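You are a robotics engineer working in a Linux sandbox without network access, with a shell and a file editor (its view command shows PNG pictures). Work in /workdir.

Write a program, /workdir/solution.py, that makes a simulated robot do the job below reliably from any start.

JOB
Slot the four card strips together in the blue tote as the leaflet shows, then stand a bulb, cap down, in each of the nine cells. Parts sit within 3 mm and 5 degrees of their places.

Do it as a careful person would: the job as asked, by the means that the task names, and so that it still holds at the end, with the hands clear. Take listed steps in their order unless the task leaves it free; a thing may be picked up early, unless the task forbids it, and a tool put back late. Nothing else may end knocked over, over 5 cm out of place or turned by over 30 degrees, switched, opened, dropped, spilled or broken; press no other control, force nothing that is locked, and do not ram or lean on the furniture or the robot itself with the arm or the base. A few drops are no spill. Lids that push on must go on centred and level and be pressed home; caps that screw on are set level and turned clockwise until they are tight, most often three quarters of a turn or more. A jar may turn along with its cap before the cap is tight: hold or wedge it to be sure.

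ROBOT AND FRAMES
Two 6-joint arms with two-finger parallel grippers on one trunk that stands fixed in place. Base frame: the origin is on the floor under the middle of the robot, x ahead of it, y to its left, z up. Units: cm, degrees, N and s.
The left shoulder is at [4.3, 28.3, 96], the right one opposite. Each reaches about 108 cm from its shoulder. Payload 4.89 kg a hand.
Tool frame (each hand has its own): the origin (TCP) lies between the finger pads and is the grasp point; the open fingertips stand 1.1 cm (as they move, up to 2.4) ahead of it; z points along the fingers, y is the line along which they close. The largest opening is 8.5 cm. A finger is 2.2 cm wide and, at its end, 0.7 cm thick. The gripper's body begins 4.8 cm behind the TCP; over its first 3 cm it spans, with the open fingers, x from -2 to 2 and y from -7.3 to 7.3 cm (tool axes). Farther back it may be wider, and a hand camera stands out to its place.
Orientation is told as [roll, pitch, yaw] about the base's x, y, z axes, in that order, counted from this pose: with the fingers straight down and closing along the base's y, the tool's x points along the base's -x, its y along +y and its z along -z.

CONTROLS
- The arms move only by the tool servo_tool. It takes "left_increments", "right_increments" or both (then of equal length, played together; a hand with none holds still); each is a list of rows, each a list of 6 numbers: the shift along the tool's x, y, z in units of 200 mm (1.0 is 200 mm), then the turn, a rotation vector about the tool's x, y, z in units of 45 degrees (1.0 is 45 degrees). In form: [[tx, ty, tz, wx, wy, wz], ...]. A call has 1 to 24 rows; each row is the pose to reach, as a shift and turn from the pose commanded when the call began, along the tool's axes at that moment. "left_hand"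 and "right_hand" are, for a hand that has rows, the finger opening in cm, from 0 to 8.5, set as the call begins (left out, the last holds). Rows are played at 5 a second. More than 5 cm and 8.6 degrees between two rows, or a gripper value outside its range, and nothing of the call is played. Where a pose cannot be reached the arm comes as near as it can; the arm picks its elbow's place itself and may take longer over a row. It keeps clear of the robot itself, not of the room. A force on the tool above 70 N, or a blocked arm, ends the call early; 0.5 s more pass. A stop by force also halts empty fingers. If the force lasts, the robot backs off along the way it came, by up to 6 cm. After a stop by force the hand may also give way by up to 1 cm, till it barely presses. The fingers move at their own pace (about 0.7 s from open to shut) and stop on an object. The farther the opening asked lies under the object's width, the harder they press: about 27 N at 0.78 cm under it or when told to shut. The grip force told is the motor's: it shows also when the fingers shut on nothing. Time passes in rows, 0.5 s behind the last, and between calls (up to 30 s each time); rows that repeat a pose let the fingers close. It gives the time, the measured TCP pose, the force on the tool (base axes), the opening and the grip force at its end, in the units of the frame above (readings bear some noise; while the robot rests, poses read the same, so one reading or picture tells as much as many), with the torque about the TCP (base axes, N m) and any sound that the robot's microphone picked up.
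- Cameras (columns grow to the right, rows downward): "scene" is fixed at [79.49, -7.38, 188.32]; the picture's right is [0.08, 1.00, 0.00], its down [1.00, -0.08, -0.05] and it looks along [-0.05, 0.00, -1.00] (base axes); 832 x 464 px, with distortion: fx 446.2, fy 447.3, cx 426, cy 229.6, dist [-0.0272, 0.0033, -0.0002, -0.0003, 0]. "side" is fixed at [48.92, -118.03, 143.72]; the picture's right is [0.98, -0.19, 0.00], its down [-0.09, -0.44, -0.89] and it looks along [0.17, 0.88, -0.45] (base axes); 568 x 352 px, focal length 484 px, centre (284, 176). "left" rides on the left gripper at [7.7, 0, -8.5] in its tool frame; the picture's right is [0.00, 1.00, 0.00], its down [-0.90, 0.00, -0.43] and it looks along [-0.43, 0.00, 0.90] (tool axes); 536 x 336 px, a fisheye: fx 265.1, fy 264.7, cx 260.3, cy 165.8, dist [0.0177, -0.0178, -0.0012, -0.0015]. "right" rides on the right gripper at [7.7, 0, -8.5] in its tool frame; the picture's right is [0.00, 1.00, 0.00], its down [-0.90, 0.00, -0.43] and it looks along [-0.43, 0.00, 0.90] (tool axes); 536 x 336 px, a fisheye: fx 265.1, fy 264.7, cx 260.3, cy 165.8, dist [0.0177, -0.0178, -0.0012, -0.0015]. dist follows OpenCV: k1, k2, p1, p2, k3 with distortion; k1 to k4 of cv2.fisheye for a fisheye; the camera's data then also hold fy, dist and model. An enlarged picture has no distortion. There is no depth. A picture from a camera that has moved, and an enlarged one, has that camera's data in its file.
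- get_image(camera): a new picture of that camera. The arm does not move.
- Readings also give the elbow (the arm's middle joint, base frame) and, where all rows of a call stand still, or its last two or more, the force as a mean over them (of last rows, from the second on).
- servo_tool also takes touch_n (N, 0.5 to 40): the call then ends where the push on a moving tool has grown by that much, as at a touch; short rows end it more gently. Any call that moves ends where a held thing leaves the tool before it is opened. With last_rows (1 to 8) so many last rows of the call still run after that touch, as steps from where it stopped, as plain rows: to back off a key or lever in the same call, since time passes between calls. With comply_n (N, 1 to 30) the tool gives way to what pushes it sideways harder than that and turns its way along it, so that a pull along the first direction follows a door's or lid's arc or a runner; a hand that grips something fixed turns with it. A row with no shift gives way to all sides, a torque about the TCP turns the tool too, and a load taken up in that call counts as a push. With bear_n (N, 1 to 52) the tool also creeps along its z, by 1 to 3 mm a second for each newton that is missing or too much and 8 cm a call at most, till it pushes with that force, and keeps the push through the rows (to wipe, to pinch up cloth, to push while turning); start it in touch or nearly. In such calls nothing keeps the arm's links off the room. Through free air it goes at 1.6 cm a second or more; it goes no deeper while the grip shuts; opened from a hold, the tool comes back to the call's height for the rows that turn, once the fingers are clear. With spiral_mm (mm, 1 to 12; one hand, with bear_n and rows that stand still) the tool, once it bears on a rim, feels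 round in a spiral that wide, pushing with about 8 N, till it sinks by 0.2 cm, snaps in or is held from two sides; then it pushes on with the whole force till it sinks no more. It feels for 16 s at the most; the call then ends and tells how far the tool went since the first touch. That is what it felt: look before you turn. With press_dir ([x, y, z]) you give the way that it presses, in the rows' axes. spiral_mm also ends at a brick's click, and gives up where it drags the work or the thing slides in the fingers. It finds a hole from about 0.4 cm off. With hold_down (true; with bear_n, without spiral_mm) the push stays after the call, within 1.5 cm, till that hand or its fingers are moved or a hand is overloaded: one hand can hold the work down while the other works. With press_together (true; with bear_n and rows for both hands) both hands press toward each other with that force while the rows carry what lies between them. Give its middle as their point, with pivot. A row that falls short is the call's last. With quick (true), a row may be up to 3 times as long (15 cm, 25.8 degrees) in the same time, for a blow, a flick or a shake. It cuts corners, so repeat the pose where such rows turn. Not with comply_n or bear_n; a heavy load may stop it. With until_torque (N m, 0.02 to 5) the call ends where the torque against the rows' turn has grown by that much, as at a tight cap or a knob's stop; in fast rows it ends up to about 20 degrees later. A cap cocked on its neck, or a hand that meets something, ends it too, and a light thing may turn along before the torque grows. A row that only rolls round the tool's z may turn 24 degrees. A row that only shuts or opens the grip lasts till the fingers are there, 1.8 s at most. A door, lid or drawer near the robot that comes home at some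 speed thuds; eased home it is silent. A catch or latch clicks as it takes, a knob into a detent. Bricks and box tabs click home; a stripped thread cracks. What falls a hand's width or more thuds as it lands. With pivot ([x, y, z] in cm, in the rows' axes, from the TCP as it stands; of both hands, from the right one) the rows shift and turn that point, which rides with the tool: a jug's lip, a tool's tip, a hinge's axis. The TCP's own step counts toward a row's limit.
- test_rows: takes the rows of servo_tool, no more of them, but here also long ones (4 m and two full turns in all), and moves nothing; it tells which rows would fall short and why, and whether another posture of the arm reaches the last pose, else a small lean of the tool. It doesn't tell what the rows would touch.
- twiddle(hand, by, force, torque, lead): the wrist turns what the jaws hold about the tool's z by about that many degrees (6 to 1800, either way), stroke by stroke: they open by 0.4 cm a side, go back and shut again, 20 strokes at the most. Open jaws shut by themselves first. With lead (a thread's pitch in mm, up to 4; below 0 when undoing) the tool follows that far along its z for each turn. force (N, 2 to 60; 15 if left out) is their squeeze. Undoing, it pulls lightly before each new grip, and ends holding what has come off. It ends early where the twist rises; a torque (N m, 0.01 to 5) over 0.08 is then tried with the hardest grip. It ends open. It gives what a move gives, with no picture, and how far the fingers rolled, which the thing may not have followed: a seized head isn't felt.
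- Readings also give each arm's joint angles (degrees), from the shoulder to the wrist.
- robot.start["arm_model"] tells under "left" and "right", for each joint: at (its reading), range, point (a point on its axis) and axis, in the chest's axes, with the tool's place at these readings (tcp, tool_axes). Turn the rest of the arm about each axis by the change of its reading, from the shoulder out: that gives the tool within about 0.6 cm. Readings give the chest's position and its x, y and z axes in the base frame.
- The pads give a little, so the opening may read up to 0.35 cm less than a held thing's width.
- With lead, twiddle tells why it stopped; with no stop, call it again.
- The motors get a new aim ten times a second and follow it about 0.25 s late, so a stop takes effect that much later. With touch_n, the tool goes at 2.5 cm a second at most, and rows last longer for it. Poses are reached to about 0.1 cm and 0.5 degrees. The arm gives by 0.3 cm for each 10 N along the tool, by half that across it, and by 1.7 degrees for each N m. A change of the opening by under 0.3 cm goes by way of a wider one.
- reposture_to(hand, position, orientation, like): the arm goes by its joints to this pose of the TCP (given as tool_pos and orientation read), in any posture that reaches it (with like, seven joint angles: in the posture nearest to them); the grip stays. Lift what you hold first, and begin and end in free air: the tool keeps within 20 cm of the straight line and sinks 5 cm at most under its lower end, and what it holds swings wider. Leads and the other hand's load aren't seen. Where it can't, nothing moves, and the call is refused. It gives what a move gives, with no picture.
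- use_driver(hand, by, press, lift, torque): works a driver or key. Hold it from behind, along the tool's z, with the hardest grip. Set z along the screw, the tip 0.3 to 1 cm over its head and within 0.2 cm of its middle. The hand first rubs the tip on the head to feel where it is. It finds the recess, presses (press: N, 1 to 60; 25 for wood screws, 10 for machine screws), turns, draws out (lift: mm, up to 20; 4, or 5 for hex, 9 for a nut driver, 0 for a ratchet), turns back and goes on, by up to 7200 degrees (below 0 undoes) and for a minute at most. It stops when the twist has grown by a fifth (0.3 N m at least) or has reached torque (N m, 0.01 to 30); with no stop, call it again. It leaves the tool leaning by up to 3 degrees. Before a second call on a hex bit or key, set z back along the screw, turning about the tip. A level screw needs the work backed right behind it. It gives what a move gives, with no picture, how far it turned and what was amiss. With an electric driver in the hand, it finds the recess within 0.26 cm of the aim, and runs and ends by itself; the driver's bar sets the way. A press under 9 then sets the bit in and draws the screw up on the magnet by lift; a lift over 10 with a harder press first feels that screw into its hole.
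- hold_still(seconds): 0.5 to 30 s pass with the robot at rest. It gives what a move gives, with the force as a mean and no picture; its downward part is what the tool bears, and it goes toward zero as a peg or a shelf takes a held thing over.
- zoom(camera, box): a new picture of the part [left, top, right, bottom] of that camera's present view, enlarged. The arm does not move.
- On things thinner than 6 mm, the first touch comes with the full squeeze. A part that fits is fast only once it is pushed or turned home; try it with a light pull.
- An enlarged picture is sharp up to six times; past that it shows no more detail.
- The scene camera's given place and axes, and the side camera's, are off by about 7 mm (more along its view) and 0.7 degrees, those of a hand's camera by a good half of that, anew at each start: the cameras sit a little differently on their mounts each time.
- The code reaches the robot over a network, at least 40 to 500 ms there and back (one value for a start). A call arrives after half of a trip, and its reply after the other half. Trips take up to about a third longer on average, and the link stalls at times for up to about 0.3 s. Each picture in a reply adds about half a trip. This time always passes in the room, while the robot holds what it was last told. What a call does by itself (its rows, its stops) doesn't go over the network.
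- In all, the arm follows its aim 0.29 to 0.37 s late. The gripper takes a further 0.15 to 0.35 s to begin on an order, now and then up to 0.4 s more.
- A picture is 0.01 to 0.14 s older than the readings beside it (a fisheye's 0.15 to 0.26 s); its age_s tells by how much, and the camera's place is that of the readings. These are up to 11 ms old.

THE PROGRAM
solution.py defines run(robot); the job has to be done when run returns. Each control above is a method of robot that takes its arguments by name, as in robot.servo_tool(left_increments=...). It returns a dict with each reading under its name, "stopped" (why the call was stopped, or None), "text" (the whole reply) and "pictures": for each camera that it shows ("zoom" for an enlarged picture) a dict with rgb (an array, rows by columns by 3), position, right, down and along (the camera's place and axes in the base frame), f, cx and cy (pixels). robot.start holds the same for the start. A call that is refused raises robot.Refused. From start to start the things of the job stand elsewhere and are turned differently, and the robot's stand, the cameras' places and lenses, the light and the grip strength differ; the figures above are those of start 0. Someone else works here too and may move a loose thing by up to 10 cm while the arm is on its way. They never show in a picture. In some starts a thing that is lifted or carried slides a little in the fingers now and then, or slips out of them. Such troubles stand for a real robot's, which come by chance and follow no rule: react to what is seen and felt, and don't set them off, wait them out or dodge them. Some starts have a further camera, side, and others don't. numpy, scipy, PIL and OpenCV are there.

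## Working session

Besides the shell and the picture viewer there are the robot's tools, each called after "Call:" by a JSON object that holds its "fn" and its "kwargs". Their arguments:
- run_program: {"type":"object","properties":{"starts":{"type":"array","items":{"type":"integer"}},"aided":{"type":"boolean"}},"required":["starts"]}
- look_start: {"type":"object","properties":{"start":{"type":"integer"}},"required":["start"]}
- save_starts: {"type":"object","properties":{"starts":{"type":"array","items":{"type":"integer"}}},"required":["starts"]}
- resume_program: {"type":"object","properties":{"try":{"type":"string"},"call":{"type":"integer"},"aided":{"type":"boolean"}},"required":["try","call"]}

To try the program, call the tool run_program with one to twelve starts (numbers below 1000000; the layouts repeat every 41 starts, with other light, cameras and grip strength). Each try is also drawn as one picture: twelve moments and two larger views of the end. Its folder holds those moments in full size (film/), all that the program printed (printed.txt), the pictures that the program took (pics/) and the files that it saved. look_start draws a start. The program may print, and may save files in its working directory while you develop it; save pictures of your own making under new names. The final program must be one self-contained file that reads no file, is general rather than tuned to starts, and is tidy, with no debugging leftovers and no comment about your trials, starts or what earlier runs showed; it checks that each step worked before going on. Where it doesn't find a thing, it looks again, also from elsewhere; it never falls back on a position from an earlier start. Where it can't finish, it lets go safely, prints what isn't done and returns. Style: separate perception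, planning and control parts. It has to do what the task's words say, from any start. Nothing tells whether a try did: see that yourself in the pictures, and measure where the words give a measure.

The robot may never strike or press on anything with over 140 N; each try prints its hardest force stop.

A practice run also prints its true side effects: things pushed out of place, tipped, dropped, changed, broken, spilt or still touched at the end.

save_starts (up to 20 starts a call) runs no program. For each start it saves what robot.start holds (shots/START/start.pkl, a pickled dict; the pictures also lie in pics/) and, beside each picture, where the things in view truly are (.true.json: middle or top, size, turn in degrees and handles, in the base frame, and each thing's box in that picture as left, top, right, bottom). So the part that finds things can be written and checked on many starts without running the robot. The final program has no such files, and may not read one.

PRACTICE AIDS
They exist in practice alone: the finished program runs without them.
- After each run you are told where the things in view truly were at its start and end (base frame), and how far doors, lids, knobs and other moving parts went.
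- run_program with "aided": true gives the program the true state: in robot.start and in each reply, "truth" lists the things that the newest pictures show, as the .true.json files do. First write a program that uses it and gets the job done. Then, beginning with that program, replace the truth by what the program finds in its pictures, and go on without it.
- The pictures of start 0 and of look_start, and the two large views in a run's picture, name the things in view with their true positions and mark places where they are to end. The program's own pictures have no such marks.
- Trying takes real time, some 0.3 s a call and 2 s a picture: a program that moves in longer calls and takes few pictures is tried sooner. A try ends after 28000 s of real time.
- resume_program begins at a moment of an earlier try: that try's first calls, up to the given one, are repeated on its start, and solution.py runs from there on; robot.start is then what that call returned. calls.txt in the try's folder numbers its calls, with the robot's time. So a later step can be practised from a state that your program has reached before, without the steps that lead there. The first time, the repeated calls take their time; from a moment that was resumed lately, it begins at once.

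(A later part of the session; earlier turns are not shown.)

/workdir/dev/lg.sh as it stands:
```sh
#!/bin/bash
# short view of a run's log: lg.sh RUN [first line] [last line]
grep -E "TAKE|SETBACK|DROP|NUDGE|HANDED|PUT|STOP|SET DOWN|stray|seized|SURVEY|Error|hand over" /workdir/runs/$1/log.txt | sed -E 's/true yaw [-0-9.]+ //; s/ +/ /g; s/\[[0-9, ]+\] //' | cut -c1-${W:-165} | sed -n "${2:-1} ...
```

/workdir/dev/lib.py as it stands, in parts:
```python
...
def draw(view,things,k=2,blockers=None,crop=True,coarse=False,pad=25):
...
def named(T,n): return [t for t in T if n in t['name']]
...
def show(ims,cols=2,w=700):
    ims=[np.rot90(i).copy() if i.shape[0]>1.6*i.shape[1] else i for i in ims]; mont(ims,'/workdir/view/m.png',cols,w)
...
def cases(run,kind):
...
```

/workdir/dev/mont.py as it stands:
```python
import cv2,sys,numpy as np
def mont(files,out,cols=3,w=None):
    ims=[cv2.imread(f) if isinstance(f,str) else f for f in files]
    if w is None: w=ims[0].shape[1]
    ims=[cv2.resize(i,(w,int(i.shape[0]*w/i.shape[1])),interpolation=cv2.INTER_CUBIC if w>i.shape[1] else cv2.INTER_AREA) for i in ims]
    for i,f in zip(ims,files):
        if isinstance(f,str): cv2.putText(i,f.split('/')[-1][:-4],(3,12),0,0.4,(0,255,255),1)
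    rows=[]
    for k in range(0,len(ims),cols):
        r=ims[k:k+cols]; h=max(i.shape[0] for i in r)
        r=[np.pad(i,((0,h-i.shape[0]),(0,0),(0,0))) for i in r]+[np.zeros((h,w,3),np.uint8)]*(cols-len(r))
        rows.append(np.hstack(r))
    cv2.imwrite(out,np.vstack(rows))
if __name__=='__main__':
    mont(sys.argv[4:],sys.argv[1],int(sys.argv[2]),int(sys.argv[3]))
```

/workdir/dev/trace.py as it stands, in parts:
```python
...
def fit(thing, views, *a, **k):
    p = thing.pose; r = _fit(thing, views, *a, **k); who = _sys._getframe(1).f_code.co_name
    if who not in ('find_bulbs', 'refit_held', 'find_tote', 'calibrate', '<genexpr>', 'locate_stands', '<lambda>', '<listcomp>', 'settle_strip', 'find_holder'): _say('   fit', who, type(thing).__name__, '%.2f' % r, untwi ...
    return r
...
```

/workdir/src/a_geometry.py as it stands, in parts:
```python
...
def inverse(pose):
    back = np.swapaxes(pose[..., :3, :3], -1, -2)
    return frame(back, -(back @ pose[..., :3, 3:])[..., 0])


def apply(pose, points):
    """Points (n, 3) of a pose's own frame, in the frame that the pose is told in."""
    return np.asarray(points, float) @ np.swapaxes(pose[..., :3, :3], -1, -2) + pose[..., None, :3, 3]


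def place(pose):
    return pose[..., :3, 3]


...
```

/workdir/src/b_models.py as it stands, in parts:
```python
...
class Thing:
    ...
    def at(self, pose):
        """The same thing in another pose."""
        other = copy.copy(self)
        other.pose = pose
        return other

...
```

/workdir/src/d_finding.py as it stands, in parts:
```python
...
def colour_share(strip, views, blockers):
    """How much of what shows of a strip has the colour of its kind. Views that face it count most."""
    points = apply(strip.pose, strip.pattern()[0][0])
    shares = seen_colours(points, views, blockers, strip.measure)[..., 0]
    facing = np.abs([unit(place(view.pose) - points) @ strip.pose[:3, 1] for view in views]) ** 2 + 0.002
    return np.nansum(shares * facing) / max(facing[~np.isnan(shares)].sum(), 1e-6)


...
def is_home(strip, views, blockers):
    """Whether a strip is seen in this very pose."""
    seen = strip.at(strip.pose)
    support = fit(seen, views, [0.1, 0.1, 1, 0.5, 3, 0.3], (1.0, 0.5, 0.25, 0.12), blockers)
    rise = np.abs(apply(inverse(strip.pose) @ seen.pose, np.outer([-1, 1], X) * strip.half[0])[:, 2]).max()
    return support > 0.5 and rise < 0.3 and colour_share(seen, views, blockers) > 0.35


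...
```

Call:
{"fn": "run_program", "kwargs": {"starts": [0,1,10,33,24,36], "aided": true}}

```text
start 0: the program ran to its end; ended at 901 s after 291 calls; force stops 0; side effects: strip brown on the floor; picture: runs/013_start0/film.png
truly, at the start (base frame, cm): divider tote middle [78.7, 1.2, 76.8], turned 180.0 degrees; white partition strip middle [71.4, 39.6, 78.1], turned 28.0 degrees; brown partition strip middle [73.8, 35.2, 78.1], turned 28.0 degrees; white partition strip middle [76.2, 30.8, 78.1], turned 28.0 degrees; brown partition strip middle [78.5, 26.4, 78.1], turned 28.0 degrees; pearl bulb middle [91.9, -15.3, 78.4], turned -171.0 degrees; pearl bulb middle [93.8, -24.3, 78.4], turned -66.0 degrees; pearl bulb middle [77.4, -33.5, 79.0], turned 4.0 degrees; pearl bulb middle [61.0, -0.6, 78.4], turned 65.0 degrees; pearl bulb middle [61.5, -30.8, 78.4], turned -115.0 degrees; pearl bulb middle [94.8, -35.6, 78.4], turned 14.0 degrees; pearl bulb middle [69.5, -17.5, 79.0], turned 132.0 degrees; pearl bulb middle [60.6, -15.8, 78.4], turned 110.0 degrees; pearl bulb middle [80.7, -42.5, 78.4], turned -2.0 degrees; strip holder middle [75.0, 33.0, 75.3], turned -62.0 degrees; bulb carrier middle [77.5, -25.5, 75.4], turned -90.0 degrees
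truly, at the end (base frame, cm): divider tote middle [78.7, 1.2, 76.8], turned -180.0 degrees; white partition strip middle [78.7, -2.5, 77.7], turned -180.0 degrees; brown partition strip middle [28.7, 19.3, 0.1], turned -82.0 degrees; white partition strip middle [78.7, 4.9, 77.7], turned 0.0 degrees; brown partition strip middle [82.7, 1.1, 77.7], turned 90.0 degrees; pearl bulb middle [91.9, -15.3, 78.4], turned -171.0 degrees; pearl bulb middle [93.8, -24.3, 78.4], turned -66.0 degrees; pearl bulb middle [77.4, -33.5, 79.0], turned 4.0 degrees; pearl bulb middle [61.0, -0.6, 78.4], turned 65.0 degrees; pearl bulb middle [61.5, -30.8, 78.4], turned -115.0 degrees; pearl bulb middle [94.8, -35.6, 78.4], turned 14.0 degrees; pearl bulb middle [69.5, -17.5, 79.0], turned 132.0 degrees; pearl bulb middle [60.6, -15.8, 78.4], turned 110.0 degrees; pearl bulb middle [80.7, -42.5, 78.4], turned -2.0 degrees; strip holder middle [74.9, 33.2, 75.3], turned -62.0 degrees; leaflet middle [111.5, 6.8, 87.3], turned -76.0 degrees
Setback: the left hand lost what it held.
Setback: the left hand lost what it held.
Setback: the left hand lost what it held.
Setback: the strip is not home.
Setback: the right hand lost what it held.
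Setback: no brown strip can be taken.
Setback: no brown strip can be taken.
Setback: no brown strip can be taken.
STOP same setback three times
calls 291 t 900

start 1: the program ran to its end; ended at 801 s after 269 calls; force stops 0; side effects: none; picture: runs/013_start1/film.png
truly, at the start (base frame, cm): divider tote middle [75.6, 7.3, 76.8], turned -11.0 degrees; white partition strip middle [75.7, 42.4, 78.1], turned 11.0 degrees; brown partition strip middle [76.7, 37.5, 78.1], turned 11.0 degrees; white partition strip middle [77.6, 32.6, 78.1], turned 11.0 degrees; brown partition strip middle [78.6, 27.7, 78.1], turned 11.0 degrees; pearl bulb middle [100.3, -19.1, 78.4], turned 73.0 degrees; pearl bulb middle [61.4, -32.7, 78.4], turned 119.0 degrees; pearl bulb middle [72.9, -41.9, 78.4], turned -52.0 degrees; pearl bulb middle [61.3, -24.4, 78.4], turned 52.0 degrees; pearl bulb middle [88.9, -11.6, 78.4], turned 93.0 degrees; pearl bulb middle [104.0, -29.4, 78.4], turned 69.0 degrees; pearl bulb middle [82.4, -43.8, 78.4], turned -80.0 degrees; pearl bulb middle [61.2, -12.7, 78.4], turned 20.0 degrees; pearl bulb middle [93.3, -41.5, 78.4], turned 159.0 degrees; bulb carrier middle [77.5, -25.5, 75.4], turned -90.0 degrees; strip holder middle [77.1, 35.1, 75.3], turned -79.0 degrees
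truly, at the end (base frame, cm): divider tote middle [75.6, 7.2, 76.8], turned -11.0 degrees; white partition strip middle [74.9, 3.6, 77.7], turned -11.0 degrees; brown partition strip middle [79.6, 6.4, 77.7], turned -102.0 degrees; white partition strip middle [76.4, 10.8, 77.7], turned -11.0 degrees; brown partition strip middle [71.7, 7.9, 77.7], turned 78.0 degrees; pearl bulb middle [100.3, -19.1, 78.4], turned 73.0 degrees; pearl bulb middle [61.4, -32.7, 78.4], turned 119.0 degrees; pearl bulb middle [72.9, -41.9, 78.4], turned -52.0 degrees; pearl bulb middle [61.3, -24.4, 78.4], turned 52.0 degrees; pearl bulb middle [88.9, -11.6, 78.4], turned 93.0 degrees; pearl bulb middle [104.0, -29.4, 78.4], turned 69.0 degrees; pearl bulb middle [82.4, -43.8, 78.4], turned -80.0 degrees; pearl bulb middle [61.2, -12.7, 78.4], turned 20.0 degrees; pearl bulb middle [93.3, -41.5, 78.4], turned 159.0 degrees; leaflet middle [109.8, 8.4, 87.3], turned -104.0 degrees; bulb carrier middle [77.5, -25.5, 75.4], turned -90.0 degrees
Setback: the left hand lost what it held.
Setback: the left hand lost what it held.
Setback: the left hand lost what it held.
Setback: the left hand lost what it held.
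Setback: the strip is not home.
Setback: no brown strip can be taken.
STOP strips home
calls 269 t 801

start 10: the program ran to its end; ended at 1043 s after 352 calls; force stops 0; side effects: none; picture: runs/013_start10/film.png
truly, at the start (base frame, cm): divider tote middle [81.9, 6.8, 76.8], turned -20.0 degrees; white partition strip middle [77.6, 42.2, 78.1], turned -11.0 degrees; brown partition strip middle [76.6, 37.3, 78.1], turned -11.0 degrees; white partition strip middle [75.7, 32.4, 78.1], turned -11.0 degrees; brown partition strip middle [74.8, 27.4, 78.1], turned -11.0 degrees; pearl bulb middle [82.7, -45.5, 78.4], turned -95.0 degrees; pearl bulb middle [98.8, -20.0, 76.0], turned -89.0 degrees; pearl bulb middle [65.0, -28.4, 78.4], turned 11.0 degrees; pearl bulb middle [74.6, -13.5, 76.3], turned 56.0 degrees; pearl bulb middle [87.0, -28.3, 79.0], turned 58.0 degrees; pearl bulb middle [93.1, -43.6, 78.4], turned -15.0 degrees; pearl bulb middle [69.6, -43.5, 78.4], turned -153.0 degrees; pearl bulb middle [78.8, -25.5, 79.0], turned -72.0 degrees; pearl bulb middle [111.6, -21.8, 78.4], turned -49.0 degrees; strip holder middle [76.2, 34.8, 75.3], turned -101.0 degrees; bulb carrier middle [82.5, -25.5, 75.4], turned -90.0 degrees
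truly, at the end (base frame, cm): divider tote middle [82.3, 6.6, 76.8], turned -20.0 degrees; white partition strip middle [81.0, 3.1, 77.7], turned -20.0 degrees; brown partition strip middle [86.0, 5.2, 77.7], turned -110.0 degrees; white partition strip middle [83.6, 10.1, 77.7], turned 160.0 degrees; brown partition strip middle [78.6, 8.0, 77.7], turned -110.0 degrees; pearl bulb middle [82.7, -45.5, 78.4], turned -95.0 degrees; pearl bulb middle [98.8, -20.0, 76.0], turned -89.0 degrees; pearl bulb middle [65.0, -28.4, 78.4], turned 11.0 degrees; pearl bulb middle [74.6, -13.5, 76.3], turned 56.0 degrees; pearl bulb middle [87.0, -28.3, 79.0], turned 58.0 degrees; pearl bulb middle [93.1, -43.6, 78.4], turned -15.0 degrees; pearl bulb middle [69.6, -43.5, 78.4], turned -153.0 degrees; pearl bulb middle [78.8, -25.5, 79.0], turned -72.0 degrees; pearl bulb middle [111.6, -21.8, 78.4], turned -49.0 degrees; bulb carrier middle [82.5, -25.5, 75.4], turned -90.0 degrees; leaflet middle [110.3, 10.2, 87.3], turned -86.0 degrees
Setback: the left hand lost what it held.
Setback: the left hand lost what it held.
Setback: no white strip can be taken.
Setback: no white strip can be taken.
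Setback: the left hand lost what it held.
Setback: the left hand lost what it held.
Setback: the strip is not home.
Setback: the left hand lost what it held.
Setback: the strip is not home.
Setback: no brown strip can be taken.
STOP strips home
calls 352 t 1043

start 33: the program ran to its end; ended at 972 s after 316 calls; force stops 0; side effects: strip white on the floor; picture: runs/013_start33/film.png
truly, at the start (base frame, cm): divider tote middle [84.8, 2.5, 76.8], turned -82.0 degrees; white partition strip middle [81.8, 43.4, 78.1], turned 31.0 degrees; brown partition strip middle [84.4, 39.1, 78.1], turned 31.0 degrees; white partition strip middle [87.0, 34.8, 78.1], turned 31.0 degrees; brown partition strip middle [89.5, 30.5, 78.1], turned 31.0 degrees; pearl bulb middle [92.1, -16.7, 79.0], turned -92.0 degrees; pearl bulb middle [66.3, -19.4, 78.4], turned -168.0 degrees; pearl bulb middle [81.7, -28.6, 79.0], turned -169.0 degrees; pearl bulb middle [83.1, -20.1, 79.0], turned 180.0 degrees; pearl bulb middle [87.2, -42.1, 78.4], turned -45.0 degrees; pearl bulb middle [68.0, -34.2, 78.4], turned 110.0 degrees; pearl bulb middle [110.9, -17.1, 78.4], turned 21.0 degrees; pearl bulb middle [66.2, -11.2, 78.4], turned 145.0 degrees; pearl bulb middle [77.8, -48.8, 78.4], turned -38.0 degrees; strip holder middle [85.7, 37.0, 75.3], turned -59.0 degrees; bulb carrier middle [83.8, -24.4, 75.4], turned -92.0 degrees
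truly, at the end (base frame, cm): divider tote middle [84.8, 2.5, 76.8], turned -82.0 degrees; white partition strip middle [88.5, 3.1, 77.7], turned 98.0 degrees; brown partition strip middle [84.4, 39.1, 78.1], turned 31.0 degrees; white partition strip middle [42.6, -7.1, 0.1], turned 66.0 degrees; brown partition strip middle [89.5, 30.5, 78.1], turned 31.0 degrees; pearl bulb middle [92.1, -16.7, 79.0], turned -92.0 degrees; pearl bulb middle [66.3, -19.4, 78.4], turned -168.0 degrees; pearl bulb middle [81.7, -28.6, 79.0], turned -169.0 degrees; pearl bulb middle [83.1, -20.1, 79.0], turned 180.0 degrees; pearl bulb middle [87.2, -42.1, 78.4], turned -45.0 degrees; pearl bulb middle [68.0, -34.2, 78.4], turned 110.0 degrees; pearl bulb middle [110.9, -17.1, 78.4], turned 21.0 degrees; pearl bulb middle [66.2, -11.2, 78.4], turned 145.0 degrees; pearl bulb middle [77.8, -48.8, 78.4], turned -38.0 degrees; bulb carrier middle [83.8, -24.4, 75.4], turned -92.0 degrees; leaflet middle [111.3, 9.4, 87.3], turned -93.0 degrees
Setback: the left hand lost what it held.
Setback: the strip is not home.
Setback: there is no way to put the held thing.
Setback: there is no way to put the held thing.
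Setback: the strip can be neither put in nor passed on.
Setback: there is no way to put the held thing.
Setback: the left hand lost what it held.
Setback: no white strip can be taken.
Setback: no white strip can be taken.
Setback: no white strip can be taken.
STOP same setback three times
calls 316 t 971

start 24: the program ran to its end; ended at 1230 s after 338 calls; force stops 0; side effects: none; picture: runs/013_start24/film.png
truly, at the start (base frame, cm): divider tote middle [88.5, 11.1, 76.8], turned -78.0 degrees; white partition strip middle [81.2, 48.2, 78.1], turned 0.0 degrees; brown partition strip middle [81.2, 43.2, 78.1], turned 0.0 degrees; white partition strip middle [81.2, 38.2, 78.1], turned 0.0 degrees; brown partition strip middle [81.2, 33.2, 78.1], turned 0.0 degrees; pearl bulb middle [95.5, -12.5, 79.0], turned -90.0 degrees; pearl bulb middle [85.2, -45.4, 76.0], turned -14.0 degrees; pearl bulb middle [92.6, -39.3, 78.4], turned -113.0 degrees; pearl bulb middle [106.1, -26.3, 78.4], turned 104.0 degrees; pearl bulb middle [72.3, -35.9, 78.4], turned 84.0 degrees; pearl bulb middle [72.5, -14.5, 78.4], turned -107.0 degrees; pearl bulb middle [68.4, -2.7, 78.4], turned -123.0 degrees; pearl bulb middle [87.3, -8.6, 76.3], turned -57.0 degrees; pearl bulb middle [77.9, -36.6, 76.0], turned -9.0 degrees; bulb carrier middle [87.5, -20.5, 75.4], turned -90.0 degrees
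truly, at the end (base frame, cm): divider tote middle [88.5, 10.8, 76.8], turned -78.0 degrees; white partition strip middle [92.1, 11.6, 77.7], turned -78.0 degrees; brown partition strip middle [87.6, 34.4, 81.0], turned -46.0 degrees; white partition strip middle [84.8, 9.9, 77.7], turned -78.0 degrees; brown partition strip middle [81.3, 33.3, 78.1], turned 0.0 degrees; pearl bulb middle [95.5, -12.5, 79.0], turned -90.0 degrees; pearl bulb middle [85.2, -45.4, 76.0], turned -14.0 degrees; pearl bulb middle [92.6, -39.3, 78.4], turned -113.0 degrees; pearl bulb middle [106.1, -26.3, 78.4], turned 104.0 degrees; pearl bulb middle [72.3, -35.9, 78.4], turned 84.0 degrees; pearl bulb middle [72.5, -14.5, 78.4], turned -107.0 degrees; pearl bulb middle [68.4, -2.7, 78.4], turned -123.0 degrees; pearl bulb middle [87.3, -8.6, 76.3], turned -57.0 degrees; pearl bulb middle [77.9, -36.6, 76.0], turned -9.0 degrees; strip holder middle [81.2, 41.0, 75.3], turned -90.0 degrees; leaflet middle [119.6, 6.3, 87.3], turned -93.0 degrees
Setback: the left hand lost what it held.
Setback: the left hand lost what it held.
Setback: the strip is not home.
Setback: the left hand lost what it held.
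Setback: the thing to be taken is no longer in its place.
Setback: the fingers met something on their way.
Setback: the fingers met something on their way.
Setback: no brown strip can be taken.
Setback: no brown strip can be taken.
Setback: no brown strip can be taken.
STOP same setback three times
calls 338 t 1230

start 36: the program ran to its end; ended at 825 s after 297 calls; force stops 0; side effects: none; picture: runs/013_start36/film.png
truly, at the start (base frame, cm): divider tote middle [74.4, 5.1, 76.8], turned -85.0 degrees; white partition strip middle [76.2, 40.0, 78.1], turned -32.0 degrees; brown partition strip middle [73.5, 35.8, 78.1], turned -32.0 degrees; white partition strip middle [70.9, 31.5, 78.1], turned -32.0 degrees; brown partition strip middle [68.2, 27.3, 78.1], turned -32.0 degrees; pearl bulb middle [57.2, 11.9, 78.4], turned -12.0 degrees; pearl bulb middle [88.9, -26.3, 76.0], turned -90.0 degrees; pearl bulb middle [56.6, -12.0, 78.4], turned 17.0 degrees; pearl bulb middle [81.9, -44.4, 78.4], turned 3.0 degrees; pearl bulb middle [89.0, -17.7, 76.0], turned 50.0 degrees; pearl bulb middle [76.2, -25.0, 79.0], turned -165.0 degrees; pearl bulb middle [70.6, -12.7, 78.4], turned 170.0 degrees; pearl bulb middle [55.4, -3.5, 78.4], turned 1.0 degrees; pearl bulb middle [56.2, -33.5, 76.0], turned 100.0 degrees; bulb carrier middle [72.5, -25.5, 75.4], turned -90.0 degrees; strip holder middle [72.2, 33.7, 75.3], turned -122.0 degrees
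truly, at the end (base frame, cm): divider tote middle [74.4, 4.9, 76.8], turned -85.0 degrees; white partition strip middle [78.1, 5.2, 77.7], turned -85.0 degrees; brown partition strip middle [74.7, 0.9, 77.7], turned 5.0 degrees; white partition strip middle [70.7, 4.6, 77.7], turned -85.0 degrees; brown partition strip middle [75.4, 20.8, 74.1], turned 5.0 degrees; pearl bulb middle [57.2, 11.9, 78.4], turned -12.0 degrees; pearl bulb middle [88.9, -26.3, 76.0], turned -90.0 degrees; pearl bulb middle [56.6, -12.0, 78.4], turned 17.0 degrees; pearl bulb middle [81.9, -44.4, 78.4], turned 3.0 degrees; pearl bulb middle [89.0, -17.7, 76.0], turned 50.0 degrees; pearl bulb middle [76.2, -25.0, 79.0], turned -165.0 degrees; pearl bulb middle [70.6, -12.7, 78.4], turned 170.0 degrees; pearl bulb middle [55.4, -3.5, 78.4], turned 1.0 degrees; pearl bulb middle [56.2, -33.5, 76.0], turned 100.0 degrees; strip holder middle [72.4, 34.0, 75.3], turned -122.0 degrees
Setback: the left hand lost what it held.
Setback: the strip is not home.
Setback: the left hand lost what it held.
Setback: the strip is not home.
Setback: the left hand lost what it held.
Setback: the left hand lost what it held.
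Setback: no brown strip can be taken.
Setback: no brown strip can be taken.
Setback: no brown strip can be taken.
STOP same setback three times
calls 297 t 824
```

```bash
cd /workdir/dev; for s in 0 33 ; do echo == $s; ./lg.sh 013_start$s; done
```

```text
== 0
 26 62.7 SURVEY grooves [] cells 0 bulbs 9 strips 4
 26 62.7 TAKE left white [71.34 39.63 78.12] yaw 28.5 tilt 0.3 err [-0.06 0.03 0.02] tilt 0 [0. 0. 2.38] tool tilt 0 lean 0 open 3.0
 32 89.2 seized 0.26
 34 93.1 DROP at 36 of 98 [73.62 26.9 89.2 ]
 35 94.4 SETBACK in put_strip the left hand lost what it held
 51 129.9 stray white [74.94 33.08 74. ] white [73.4 25.56 78.98] yaw 23.6 tilt 36.2 err [0. 0.06 0.08] tilt 37
 51 129.9 slow find_stray_strip 17.0
 51 129.9 SURVEY grooves [] cells 0 bulbs 10 strips 4
 51 129.9 TAKE left white [73.4 25.56 78.98] yaw 23.6 tilt 36.2 err [0. 0.06 0.08] tilt 37 [-9.02 0. 2.2 ] tool tilt 42 lean 40 open 3.0
 57 167.3 seized 0.3
 72 198.0 PUT strip [('white', -1)]
 72 198.0 TAKE left white [76.13 30.85 78.11] yaw 28.5 tilt 0.1 err [0.03 0.05 0.01] tilt 0 [-7. 0. 2.38] tool tilt 0 lean 0 open 3.0
 78 209.7 seized 0.34
 80 214.1 DROP at 31 of 57 [77.76 17.02 90.34]
 81 215.8 SETBACK in put_strip the left hand lost what it held
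 98 254.5 stray white [74.94 33.08 74. ] white [77.46 16.06 77.18] yaw 13.0 tilt 15.9 err [ 0.06 0.06 -0.02] tilt 16
 98 254.5 slow find_stray_strip 19.3
 98 254.5 SURVEY grooves [('white', -1)] cells 0 bulbs 9 strips 3
 98 254.5 TAKE left white [77.46 16.06 77.18] yaw 13.0 tilt 15.9 err [ 0.06 0.06 -0.02] tilt 16 [7. 0. 3.73] tool tilt 16 lean 0 open 3.0
105 299.1 seized 0.29
119 325.6 PUT strip [('white', -1), ('white', 1)]
119 325.6 TAKE left brown [73.72 35.25 78.1 ] yaw 28.5 tilt 0.1 err [ 0.02 -0.05 -0. ] tilt 0 [0. 0. 2.38] tool tilt 0 lean 0 open 3.0
125 337.1 seized 0.27
128 345.5 DROP at 80 of 119 [79.92 12.77 89.06]
129 347.1 SETBACK in put_strip the left hand lost what it held
145 381.5 stray brown [74.94 33.09 74. ] None
145 381.5 slow find_stray_strip 16.1
151 412.8 stray brown [74. 12. 76.] None
151 412.8 slow find_stray_strip 14.1
157 438.2 stray brown [78.67 1.24 74. ] None
157 438.2 slow find_stray_strip 14.1
157 438.2 SURVEY grooves [('white', -1), ('white', 1)] cells 0 bulbs 9 strips 1
157 438.2 TAKE left brown [78.51 26.45 78.1 ] yaw 28.5 tilt 0.0 err [ 0.01 -0.05 0. ] tilt 0 [0. 0. 2.38] tool tilt 0 lean 0 open 3.0
163 471.1 seized 0.28
177 497.6 SETBACK in put_strip the strip is not home
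195 537.4 stray brown [74.92 33.09 74. ] None
195 537.4 slow find_stray_strip 15.6
202 571.6 stray brown [74. 12. 76.] None
202 571.6 slow find_stray_strip 12.6
209 601.0 stray brown [78.7 1.31 74. ] brown [76.64 15.42 79.24] yaw 56.3 tilt 97.7 err [-0.06 0.12 0.04] tilt 97
209 601.0 slow find_stray_strip 13.9
209 601.0 SURVEY grooves [('brown', 1), ('white', -1), ('white', 1)] cells 0 bulbs 9 strips 1
209 601.0 hand over left (array([54., 16., 93.]), 'tilts 45 45', array([-7. , 0. , 2.38]))
209 601.0 TAKE left brown [76.64 15.42 79.24] yaw 56.3 tilt 97.7 err [-0.06 0.12 0.04] tilt 97 [ 0. -0.88 0. ] tool tilt 13 lean 90 open 7.4
216 633.8 seized 6.6
218 637.0 hand over left (array([54., 16., 93.]), 'tilts 45 45', array([7. , 0. , 2.38]))
225 653.7 seized 0.33
227 657.2 HANDED
229 662.6 DROP at 7 of 109 [53.83 14.87 91.48]
230 664.0 SETBACK in put_strip the right hand lost what it held
245 696.9 stray brown [74.93 33.1 74. ] None
245 696.9 slow find_stray_strip 16.2
251 729.7 stray brown [78.64 1.28 74. ] None
251 729.7 slow find_stray_strip 14.4
251 729.7 SURVEY grooves [('brown', 1), ('white', -1), ('white', 1)] cells 0 bulbs 9 strips 0
251 729.7 SETBACK in step no brown strip can be taken
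265 780.5 stray brown [74.92 33.1 74. ] None
265 780.5 slow find_stray_strip 15.5
271 812.4 stray brown [78.64 1.3 74. ] None
271 812.4 slow find_stray_strip 14.7
271 812.4 SURVEY grooves [('brown', 1), ('white', -1), ('white', 1)] cells 0 bulbs 9 strips 0
271 812.4 SETBACK in step no brown strip can be taken
285 866.5 stray brown [74.92 33.11 74. ] None
285 866.5 slow find_stray_strip 17.1
291 900.3 stray brown [78.66 1.31 74. ] None
291 900.3 slow find_stray_strip 13.9
291 900.3 SURVEY grooves [('brown', 1), ('white', -1), ('white', 1)] cells 0 bulbs 8 strips 0
291 900.3 SETBACK in step no brown strip can be taken
291 900.3 STOP same setback three times
== 33
 27 67.7 SURVEY grooves [] cells 0 bulbs 9 strips 4
 27 67.7 TAKE left white [81.76 43.48 78.04] yaw 30.6 tilt 0.1 err [-0.04 0.08 -0.06] tilt 0 [-0.13 0. 2.36] tool tilt 10 lean 10 open 3.0
 33 97.2 seized 0.27
 35 102.6 DROP at 97 of 129 [86.75 13.07 89.38]
 36 104.1 SETBACK in put_strip the left hand lost what it held
 52 143.6 stray white [85.6 37.04 74. ] None
 52 143.6 slow find_stray_strip 16.6
 58 174.2 stray white [84. 10. 76.] white [83.55 10.1 78.96] yaw 125.7 tilt 92.4 err [-0.05 0. 0.06] tilt 94
 58 174.2 slow find_stray_strip 12.4
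 58 174.2 SURVEY grooves [] cells 0 bulbs 9 strips 4
 58 174.2 hand over left (array([62., 24., 93.]), 'tilts 45 45', array([-7.19, 0. , 2.35]))
 58 174.2 TAKE left white [83.55 10.1 78.96] yaw 125.7 tilt 92.4 err [-0.05 0. 0.06] tilt 94 [ 0. -0.88 0. ] tool tilt 11 lean 90 open 7.4
 64 205.7 seized 6.58
 66 209.2 hand over left (array([62., 24., 93.]), 'tilts 45 45', array([7.19, 0. , 2.35]))
 73 227.5 seized 0.32
 75 231.0 HANDED
 88 257.7 SETBACK in put_strip the strip is not home
105 300.0 stray white [85.6 37.04 74. ] None
105 300.0 slow find_stray_strip 16.5
111 330.8 stray white [84.73 2.54 74. ] None
111 330.8 slow find_stray_strip 15.1
111 330.8 SURVEY grooves [] cells 0 bulbs 9 strips 3
111 330.8 TAKE left white [86.87 34.83 78.01] yaw 30.7 tilt 0.2 err [-0.13 0.03 -0.09] tilt 0 [0.13 0. 2.36] tool tilt 10 lean 10 open 3.0
117 364.9 seized 0.27
138 397.9 SETBACK in put_strip there is no way to put the held thing
145 419.5 SURVEY grooves [] cells 0 bulbs 9 strips 2
146 422.1 hand over left (array([54., 0., 93.]), 'tilts 60 69', array([7.38, 0. , 2.28]))
155 448.9 seized 0.26
157 452.4 HANDED
164 472.5 SETBACK in put_strip there is no way to put the held thing
172 492.0 SURVEY grooves [] cells 0 bulbs 9 strips 2
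172 492.0 SET DOWN
178 507.6 SURVEY grooves [] cells 0 bulbs 9 strips 2
179 509.9 hand over right None
179 509.9 SET DOWN
179 509.9 SETBACK in hand_over the strip can be neither put in nor passed on
186 533.2 SURVEY grooves [] cells 0 bulbs 9 strips 2
187 535.4 hand over right (array([54., 24., 93.]), 'tilts 60 73', array([0.38, 0. , 2.28]))
193 558.0 hand over right (array([54., -8., 93.]), 'tilts 15 16', array([-7. , 0. , 2.38]))
198 570.2 hand over right (array([54., -8., 93.]), 'tilts 15 19', array([-7. , 0. , 2.38]))
205 582.5 seized 0.28
207 585.8 HANDED
213 601.4 SETBACK in put_strip there is no way to put the held thing
220 620.7 SURVEY grooves [] cells 0 bulbs 9 strips 2
220 620.7 SET DOWN
240 669.2 stray white [85.59 37.03 74. ] white [69.66 17.11 77. ] yaw 89.8 tilt 177.4 err [-0.34 0.11 -0.3 ] tilt 180
240 669.2 slow find_stray_strip 18.3
240 669.2 SURVEY grooves [('white', -1)] cells 0 bulbs 9 strips 3
240 669.2 hand over left (array([54., 0., 93.]), 'tilts 75 75', array([-7.38, 0. , 2.28]))
240 669.2 TAKE left white [69.66 17.11 77. ] yaw 89.8 tilt 177.4 err [-0.34 0.11 -0.3 ] tilt 180 [ 0. -0. -2.38] tool tilt 3 lean 180 open 3.0
247 715.3 seized 0.24
249 718.6 hand over left (array([54., 0., 93.]), 'tilts 75 75', array([-7.38, 0. , 2.28]))
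250 723.4 DROP at 66 of 119 [60.76 7.62 96.36]
251 724.9 SETBACK in hand_over the left hand lost what it held
267 761.9 stray white [85.59 37.02 74. ] None
267 761.9 slow find_stray_strip 16.9
273 793.3 stray white [84.72 2.51 74. ] None
273 793.3 slow find_stray_strip 15.1
273 793.3 SURVEY grooves [('white', -1)] cells 0 bulbs 8 strips 2
273 793.3 SETBACK in step no white strip can be taken
288 846.6 stray white [85.59 37.02 74. ] None
288 846.6 slow find_stray_strip 17.2
295 883.2 stray white [84.74 2.49 74. ] None
295 883.2 slow find_stray_strip 16.1
295 883.2 SURVEY grooves [('white', -1)] cells 0 bulbs 9 strips 2
295 883.2 SETBACK in step no white strip can be taken
310 939.8 stray white [85.59 37.02 74. ] None
310 939.8 slow find_stray_strip 17.2
316 971.4 stray white [84.72 2.53 74. ] None
316 971.4 slow find_stray_strip 15.7
316 971.4 SURVEY grooves [('white', -1)] cells 0 bulbs 9 strips 2
316 971.4 SETBACK in step no white strip can be taken
316 971.4 STOP same setback three times
```

```bash
cd /workdir/dev; cat > t_home.py <<'E'
from lib import *
def true_home(t,T):
    T=named(T,t.colour); return any(np.linalg.norm(place(t.pose)-b['centre'])<.5 and b['tilt']<3 for b in T)
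def probe(t,V,B):
    seen=t.at(t.pose); sup=fit(seen,V,[0.1,0.1,1,0.5,3,0.3],(1.0,0.5,0.25,0.12),B)
    rise=apply(inverse(t.pose)@seen.pose,np.outer([-1,1],X)*t.half[0])[:,2]
    return seen,sup,rise,colour_share(seen,V,B)
if __name__=='__main__':
  ims=[]; neg=[]
  for run in sys.argv[1:]:
    for i,t,_,V,B,T in cases(run,'home'):
        th=true_home(t,T); seen,sup,rise,sh=probe(t,V,B); ok=is_home(t,V,B)
        if th or ok: print(run,i,t.colour,len(V),'true',th,'ok',ok,'%.2f'%sup,rise,'%.2f'%sh)
        else: neg.append((round(sup,2),round(sh,2)))
        if th and not ok: ims+=[draw(v,[seen],3,B,pad=10) for v in V[:2]]
  print('neg',sorted(neg)[-8:])
  if ims: show(ims[:8],2,800)
E
python3 t_home.py 013_start{0,33,1,10,24,36}
```

```text
013_start0 72 white 2 true True ok True 0.71 [0.06 0.02] 0.80
013_start0 119 white 2 true True ok True 0.81 [0.04 0.08] 0.70
013_start0 177 brown 2 true True ok False 0.75 [0.03 0.01] 0.35
013_start0 187 brown 2 true True ok True 0.82 [0.13 0.1 ] 0.42
013_start33 88 white 2 true True ok False 0.71 [-0.06 -0.11] 0.16
013_start33 97 white 2 true True ok False 0.84 [-0.15 -0.06] 0.26
013_start33 232 white 2 true True ok True 0.79 [-0.07 -0.02] 0.39
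013_start1 71 white 2 true True ok True 0.74 [0.06 0.06] 0.68
013_start1 136 white 2 true True ok True 0.73 [0.11 0.07] 0.56
013_start1 193 brown 2 true True ok True 0.83 [0.01 0.03] 0.60
013_start1 239 brown 2 true True ok False 0.82 [0.01 0.02] 0.28
013_start1 249 brown 2 true True ok False 0.82 [0.39 0.32] 0.53
013_start1 269 brown 2 true True ok True 0.86 [-0.01  0.  ] 0.60
013_start10 69 white 2 true True ok True 0.78 [0.05 0.12] 0.55
013_start10 201 white 2 true True ok True 0.68 [0.   0.07] 0.37
013_start10 253 brown 2 true True ok False 0.75 [0.12 0.09] 0.07
013_start10 263 brown 2 true True ok True 0.77 [0.03 0.05] 0.55
013_start10 324 brown 2 true True ok False 0.78 [0.11 0.1 ] 0.03
013_start10 332 brown 2 true True ok False 0.79 [-0.05 -0.08] 0.34
013_start10 352 brown 2 true True ok True 0.74 [0.03 0.21] 0.40
013_start24 42 white 2 true True ok True 0.85 [-0.23 -0.25] 0.45
013_start24 127 white 2 true True ok False 0.64 [-0.08 -0.13] 0.22
013_start24 136 white 2 true True ok True 0.74 [-0.1   0.02] 0.52
013_start36 83 white 2 true True ok False 0.81 [0.02 0.02] 0.32
013_start36 92 white 2 true True ok True 0.85 [-0.14 -0.09] 0.41
013_start36 157 white 2 true True ok False 0.83 [0.06 0.  ] 0.26
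013_start36 166 white 2 true True ok True 0.67 [ 0.01 -0.08] 0.43
013_start36 221 brown 2 true True ok True 0.74 [0.   0.06] 0.65
neg [(np.float64(0.29), np.float64(0.25)), (np.float64(0.31), np.float64(0.0)), (np.float64(0.31), np.float64(0.0)), (np.float64(0.32), np.float64(0.0)), (np.float64(0.33), np.float64(0.0)), (np.float64(0.38), np.float64(0.0)), (np.float64(0.65), np.float64(0.98)), (np.float64(0.72), np.float64(0.93))]
```

View /workdir/view/m.png

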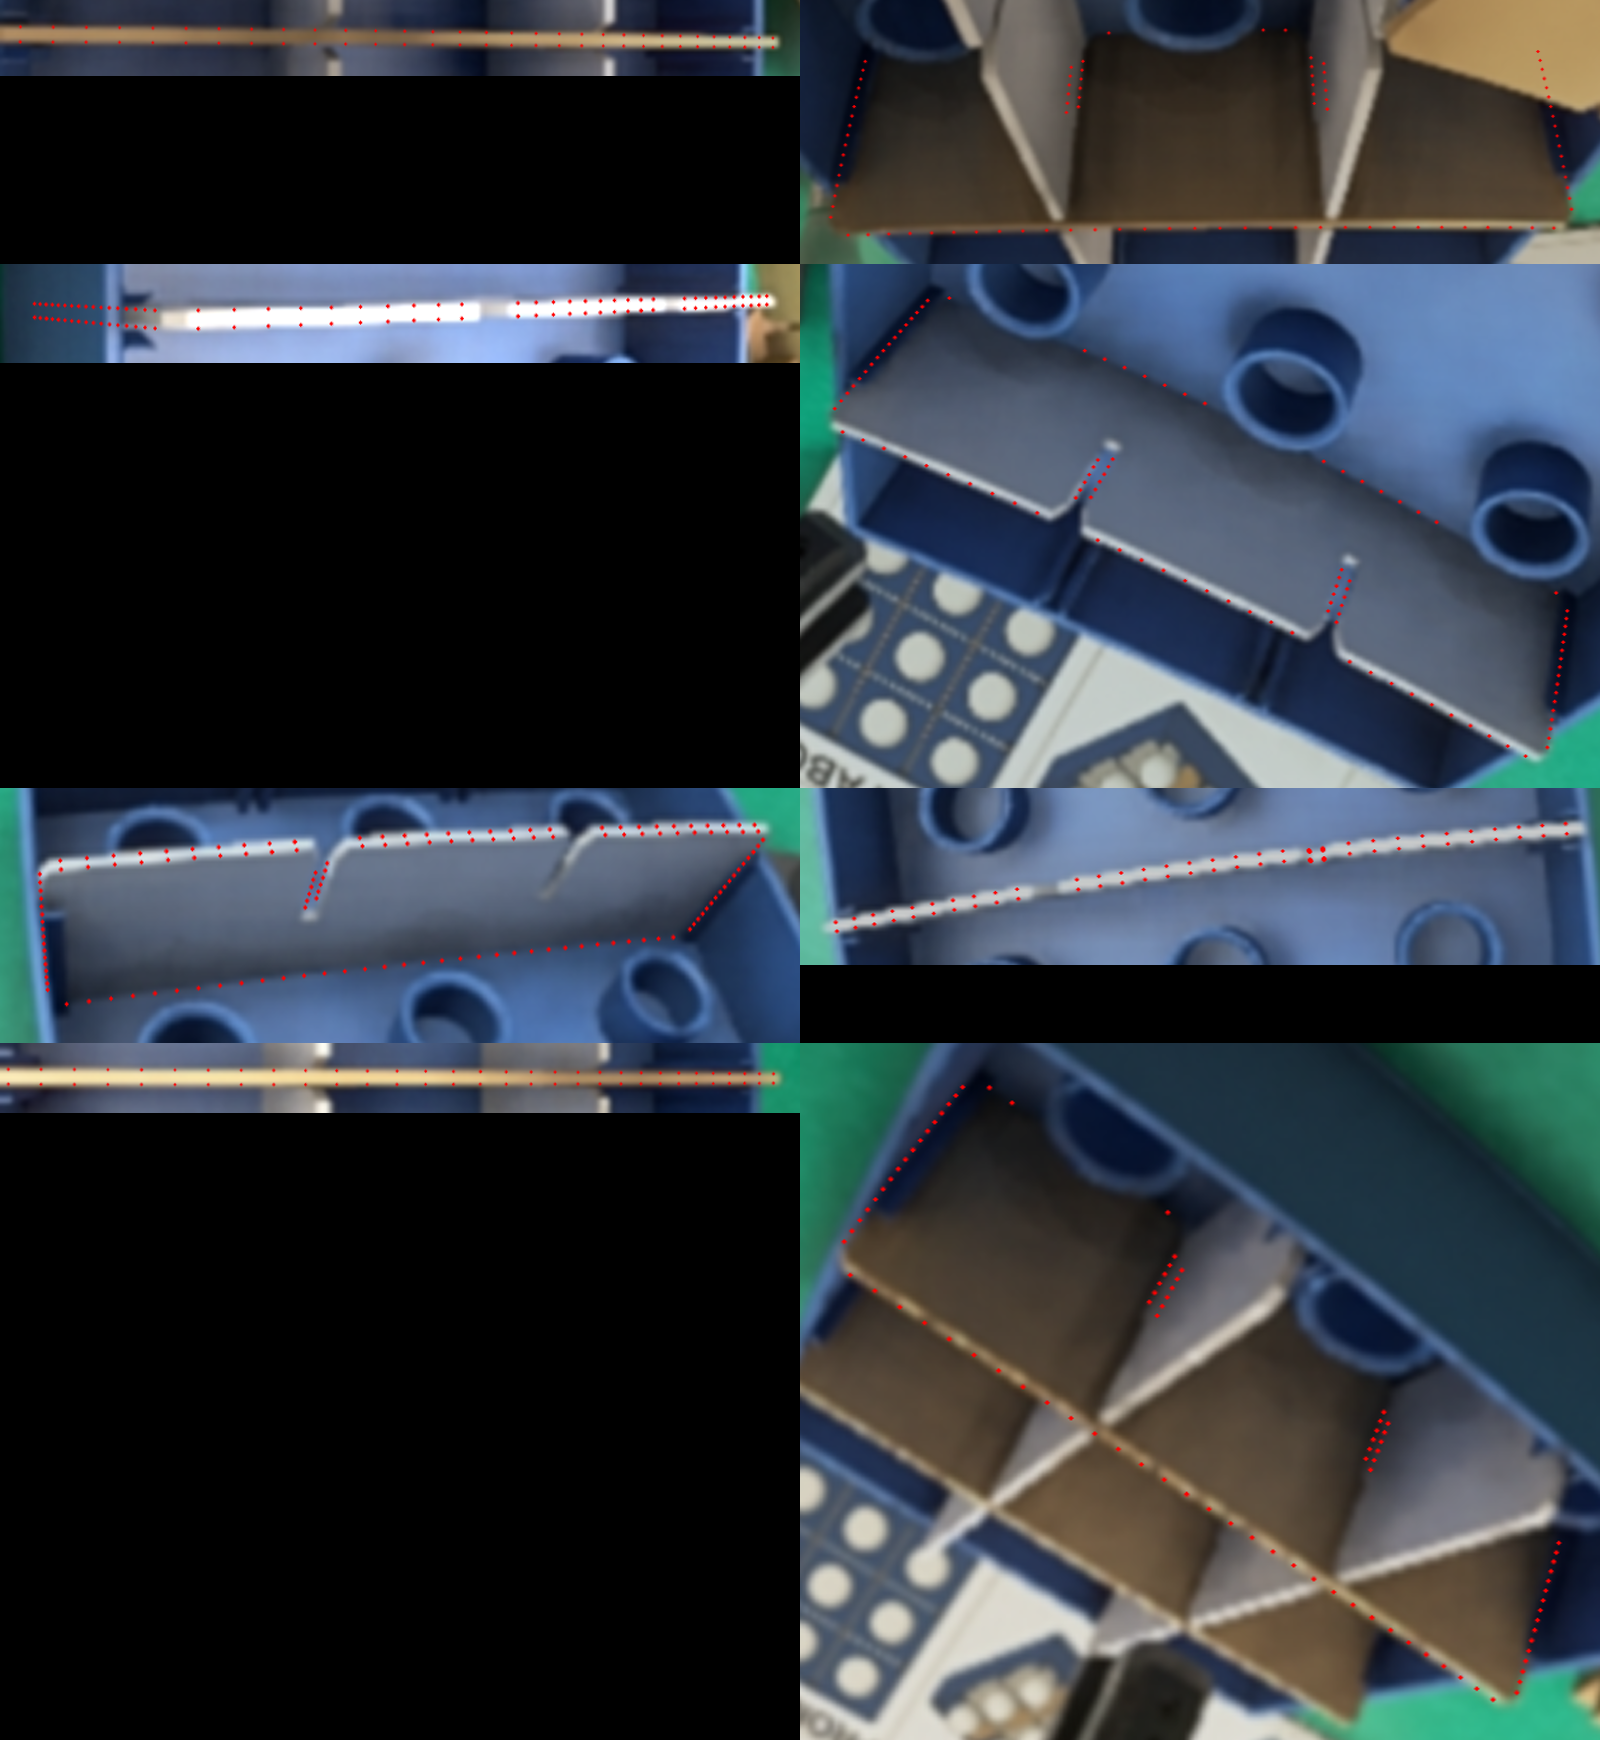

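```bash
cd /workdir; ls; ls src dev runs; wc -l src/*.py dev/*.py; cat build.sh
```

```text
build.sh
dev
pics
runs
shots
solution.py
src
start0
summ.py
view
dev:
base.py
bot2.py
collect.py
drop.py
ed.py
fake.py
final.py
fit0.py
fit1.py
kin.py
lg.sh
lib.py
mont.py
rec.py
rect.py
replay.py
t_bulbs.py
t_cal.py
t_col.py
t_h.py
t_held.py
t_home.py
t_plan.py
t_prof.py
t_rack.py
t_res.py
t_rescue.py
t_scene.py
t_strips.py
trace.py

runs:
004_start0
005_start0
006_start0
007_start0
007_start1
007_start4
007_start5
007_start8
007_start9
008_start0
008_start10
008_start11
008_start12
008_start14
008_start2
008_start3
008_start7
009_start0
010_start0
011_start1
011_start10
011_start24
011_start33
011_start36
012_start0
012_start1
012_start10
012_start33
013_start0
013_start1
013_start10
013_start24
013_start33
013_start36

src:
a_geometry.py
b_models.py
c_views.py
d_finding.py
e_reach.py
f_plans.py
g_control.py
h_survey.py
i_handling.py
j_job.py
   177 src/a_geometry.py
   359 src/b_models.py
   173 src/c_views.py
   368 src/d_finding.py
   213 src/e_reach.py
   405 src/f_plans.py
   213 src/g_control.py
   130 src/h_survey.py
   180 src/i_handling.py
   111 src/j_job.py
    44 dev/base.py
    18 dev/bot2.py
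    28 dev/collect.py
    18 dev/drop.py
     7 dev/ed.py
    21 dev/fake.py
    10 dev/final.py
    72 dev/fit0.py
    30 dev/fit1.py
    20 dev/kin.py
    79 dev/lib.py
    15 dev/mont.py
    16 dev/rec.py
    18 dev/rect.py
    27 dev/replay.py
    11 dev/t_bulbs.py
    19 dev/t_cal.py
    27 dev/t_col.py
    12 dev/t_h.py
    13 dev/t_held.py
    17 dev/t_home.py
    34 dev/t_plan.py
    15 dev/t_prof.py
    19 dev/t_rack.py
    19 dev/t_res.py
    10 dev/t_rescue.py
    13 dev/t_scene.py
    24 dev/t_strips.py
    92 dev/trace.py
  3077 total
#!/bin/bash
cd /workdir; cat src/*.py "$@" > solution.py; python3 -c "compile(open('solution.py').read(),'s','exec')" && wc -l solution.py
```

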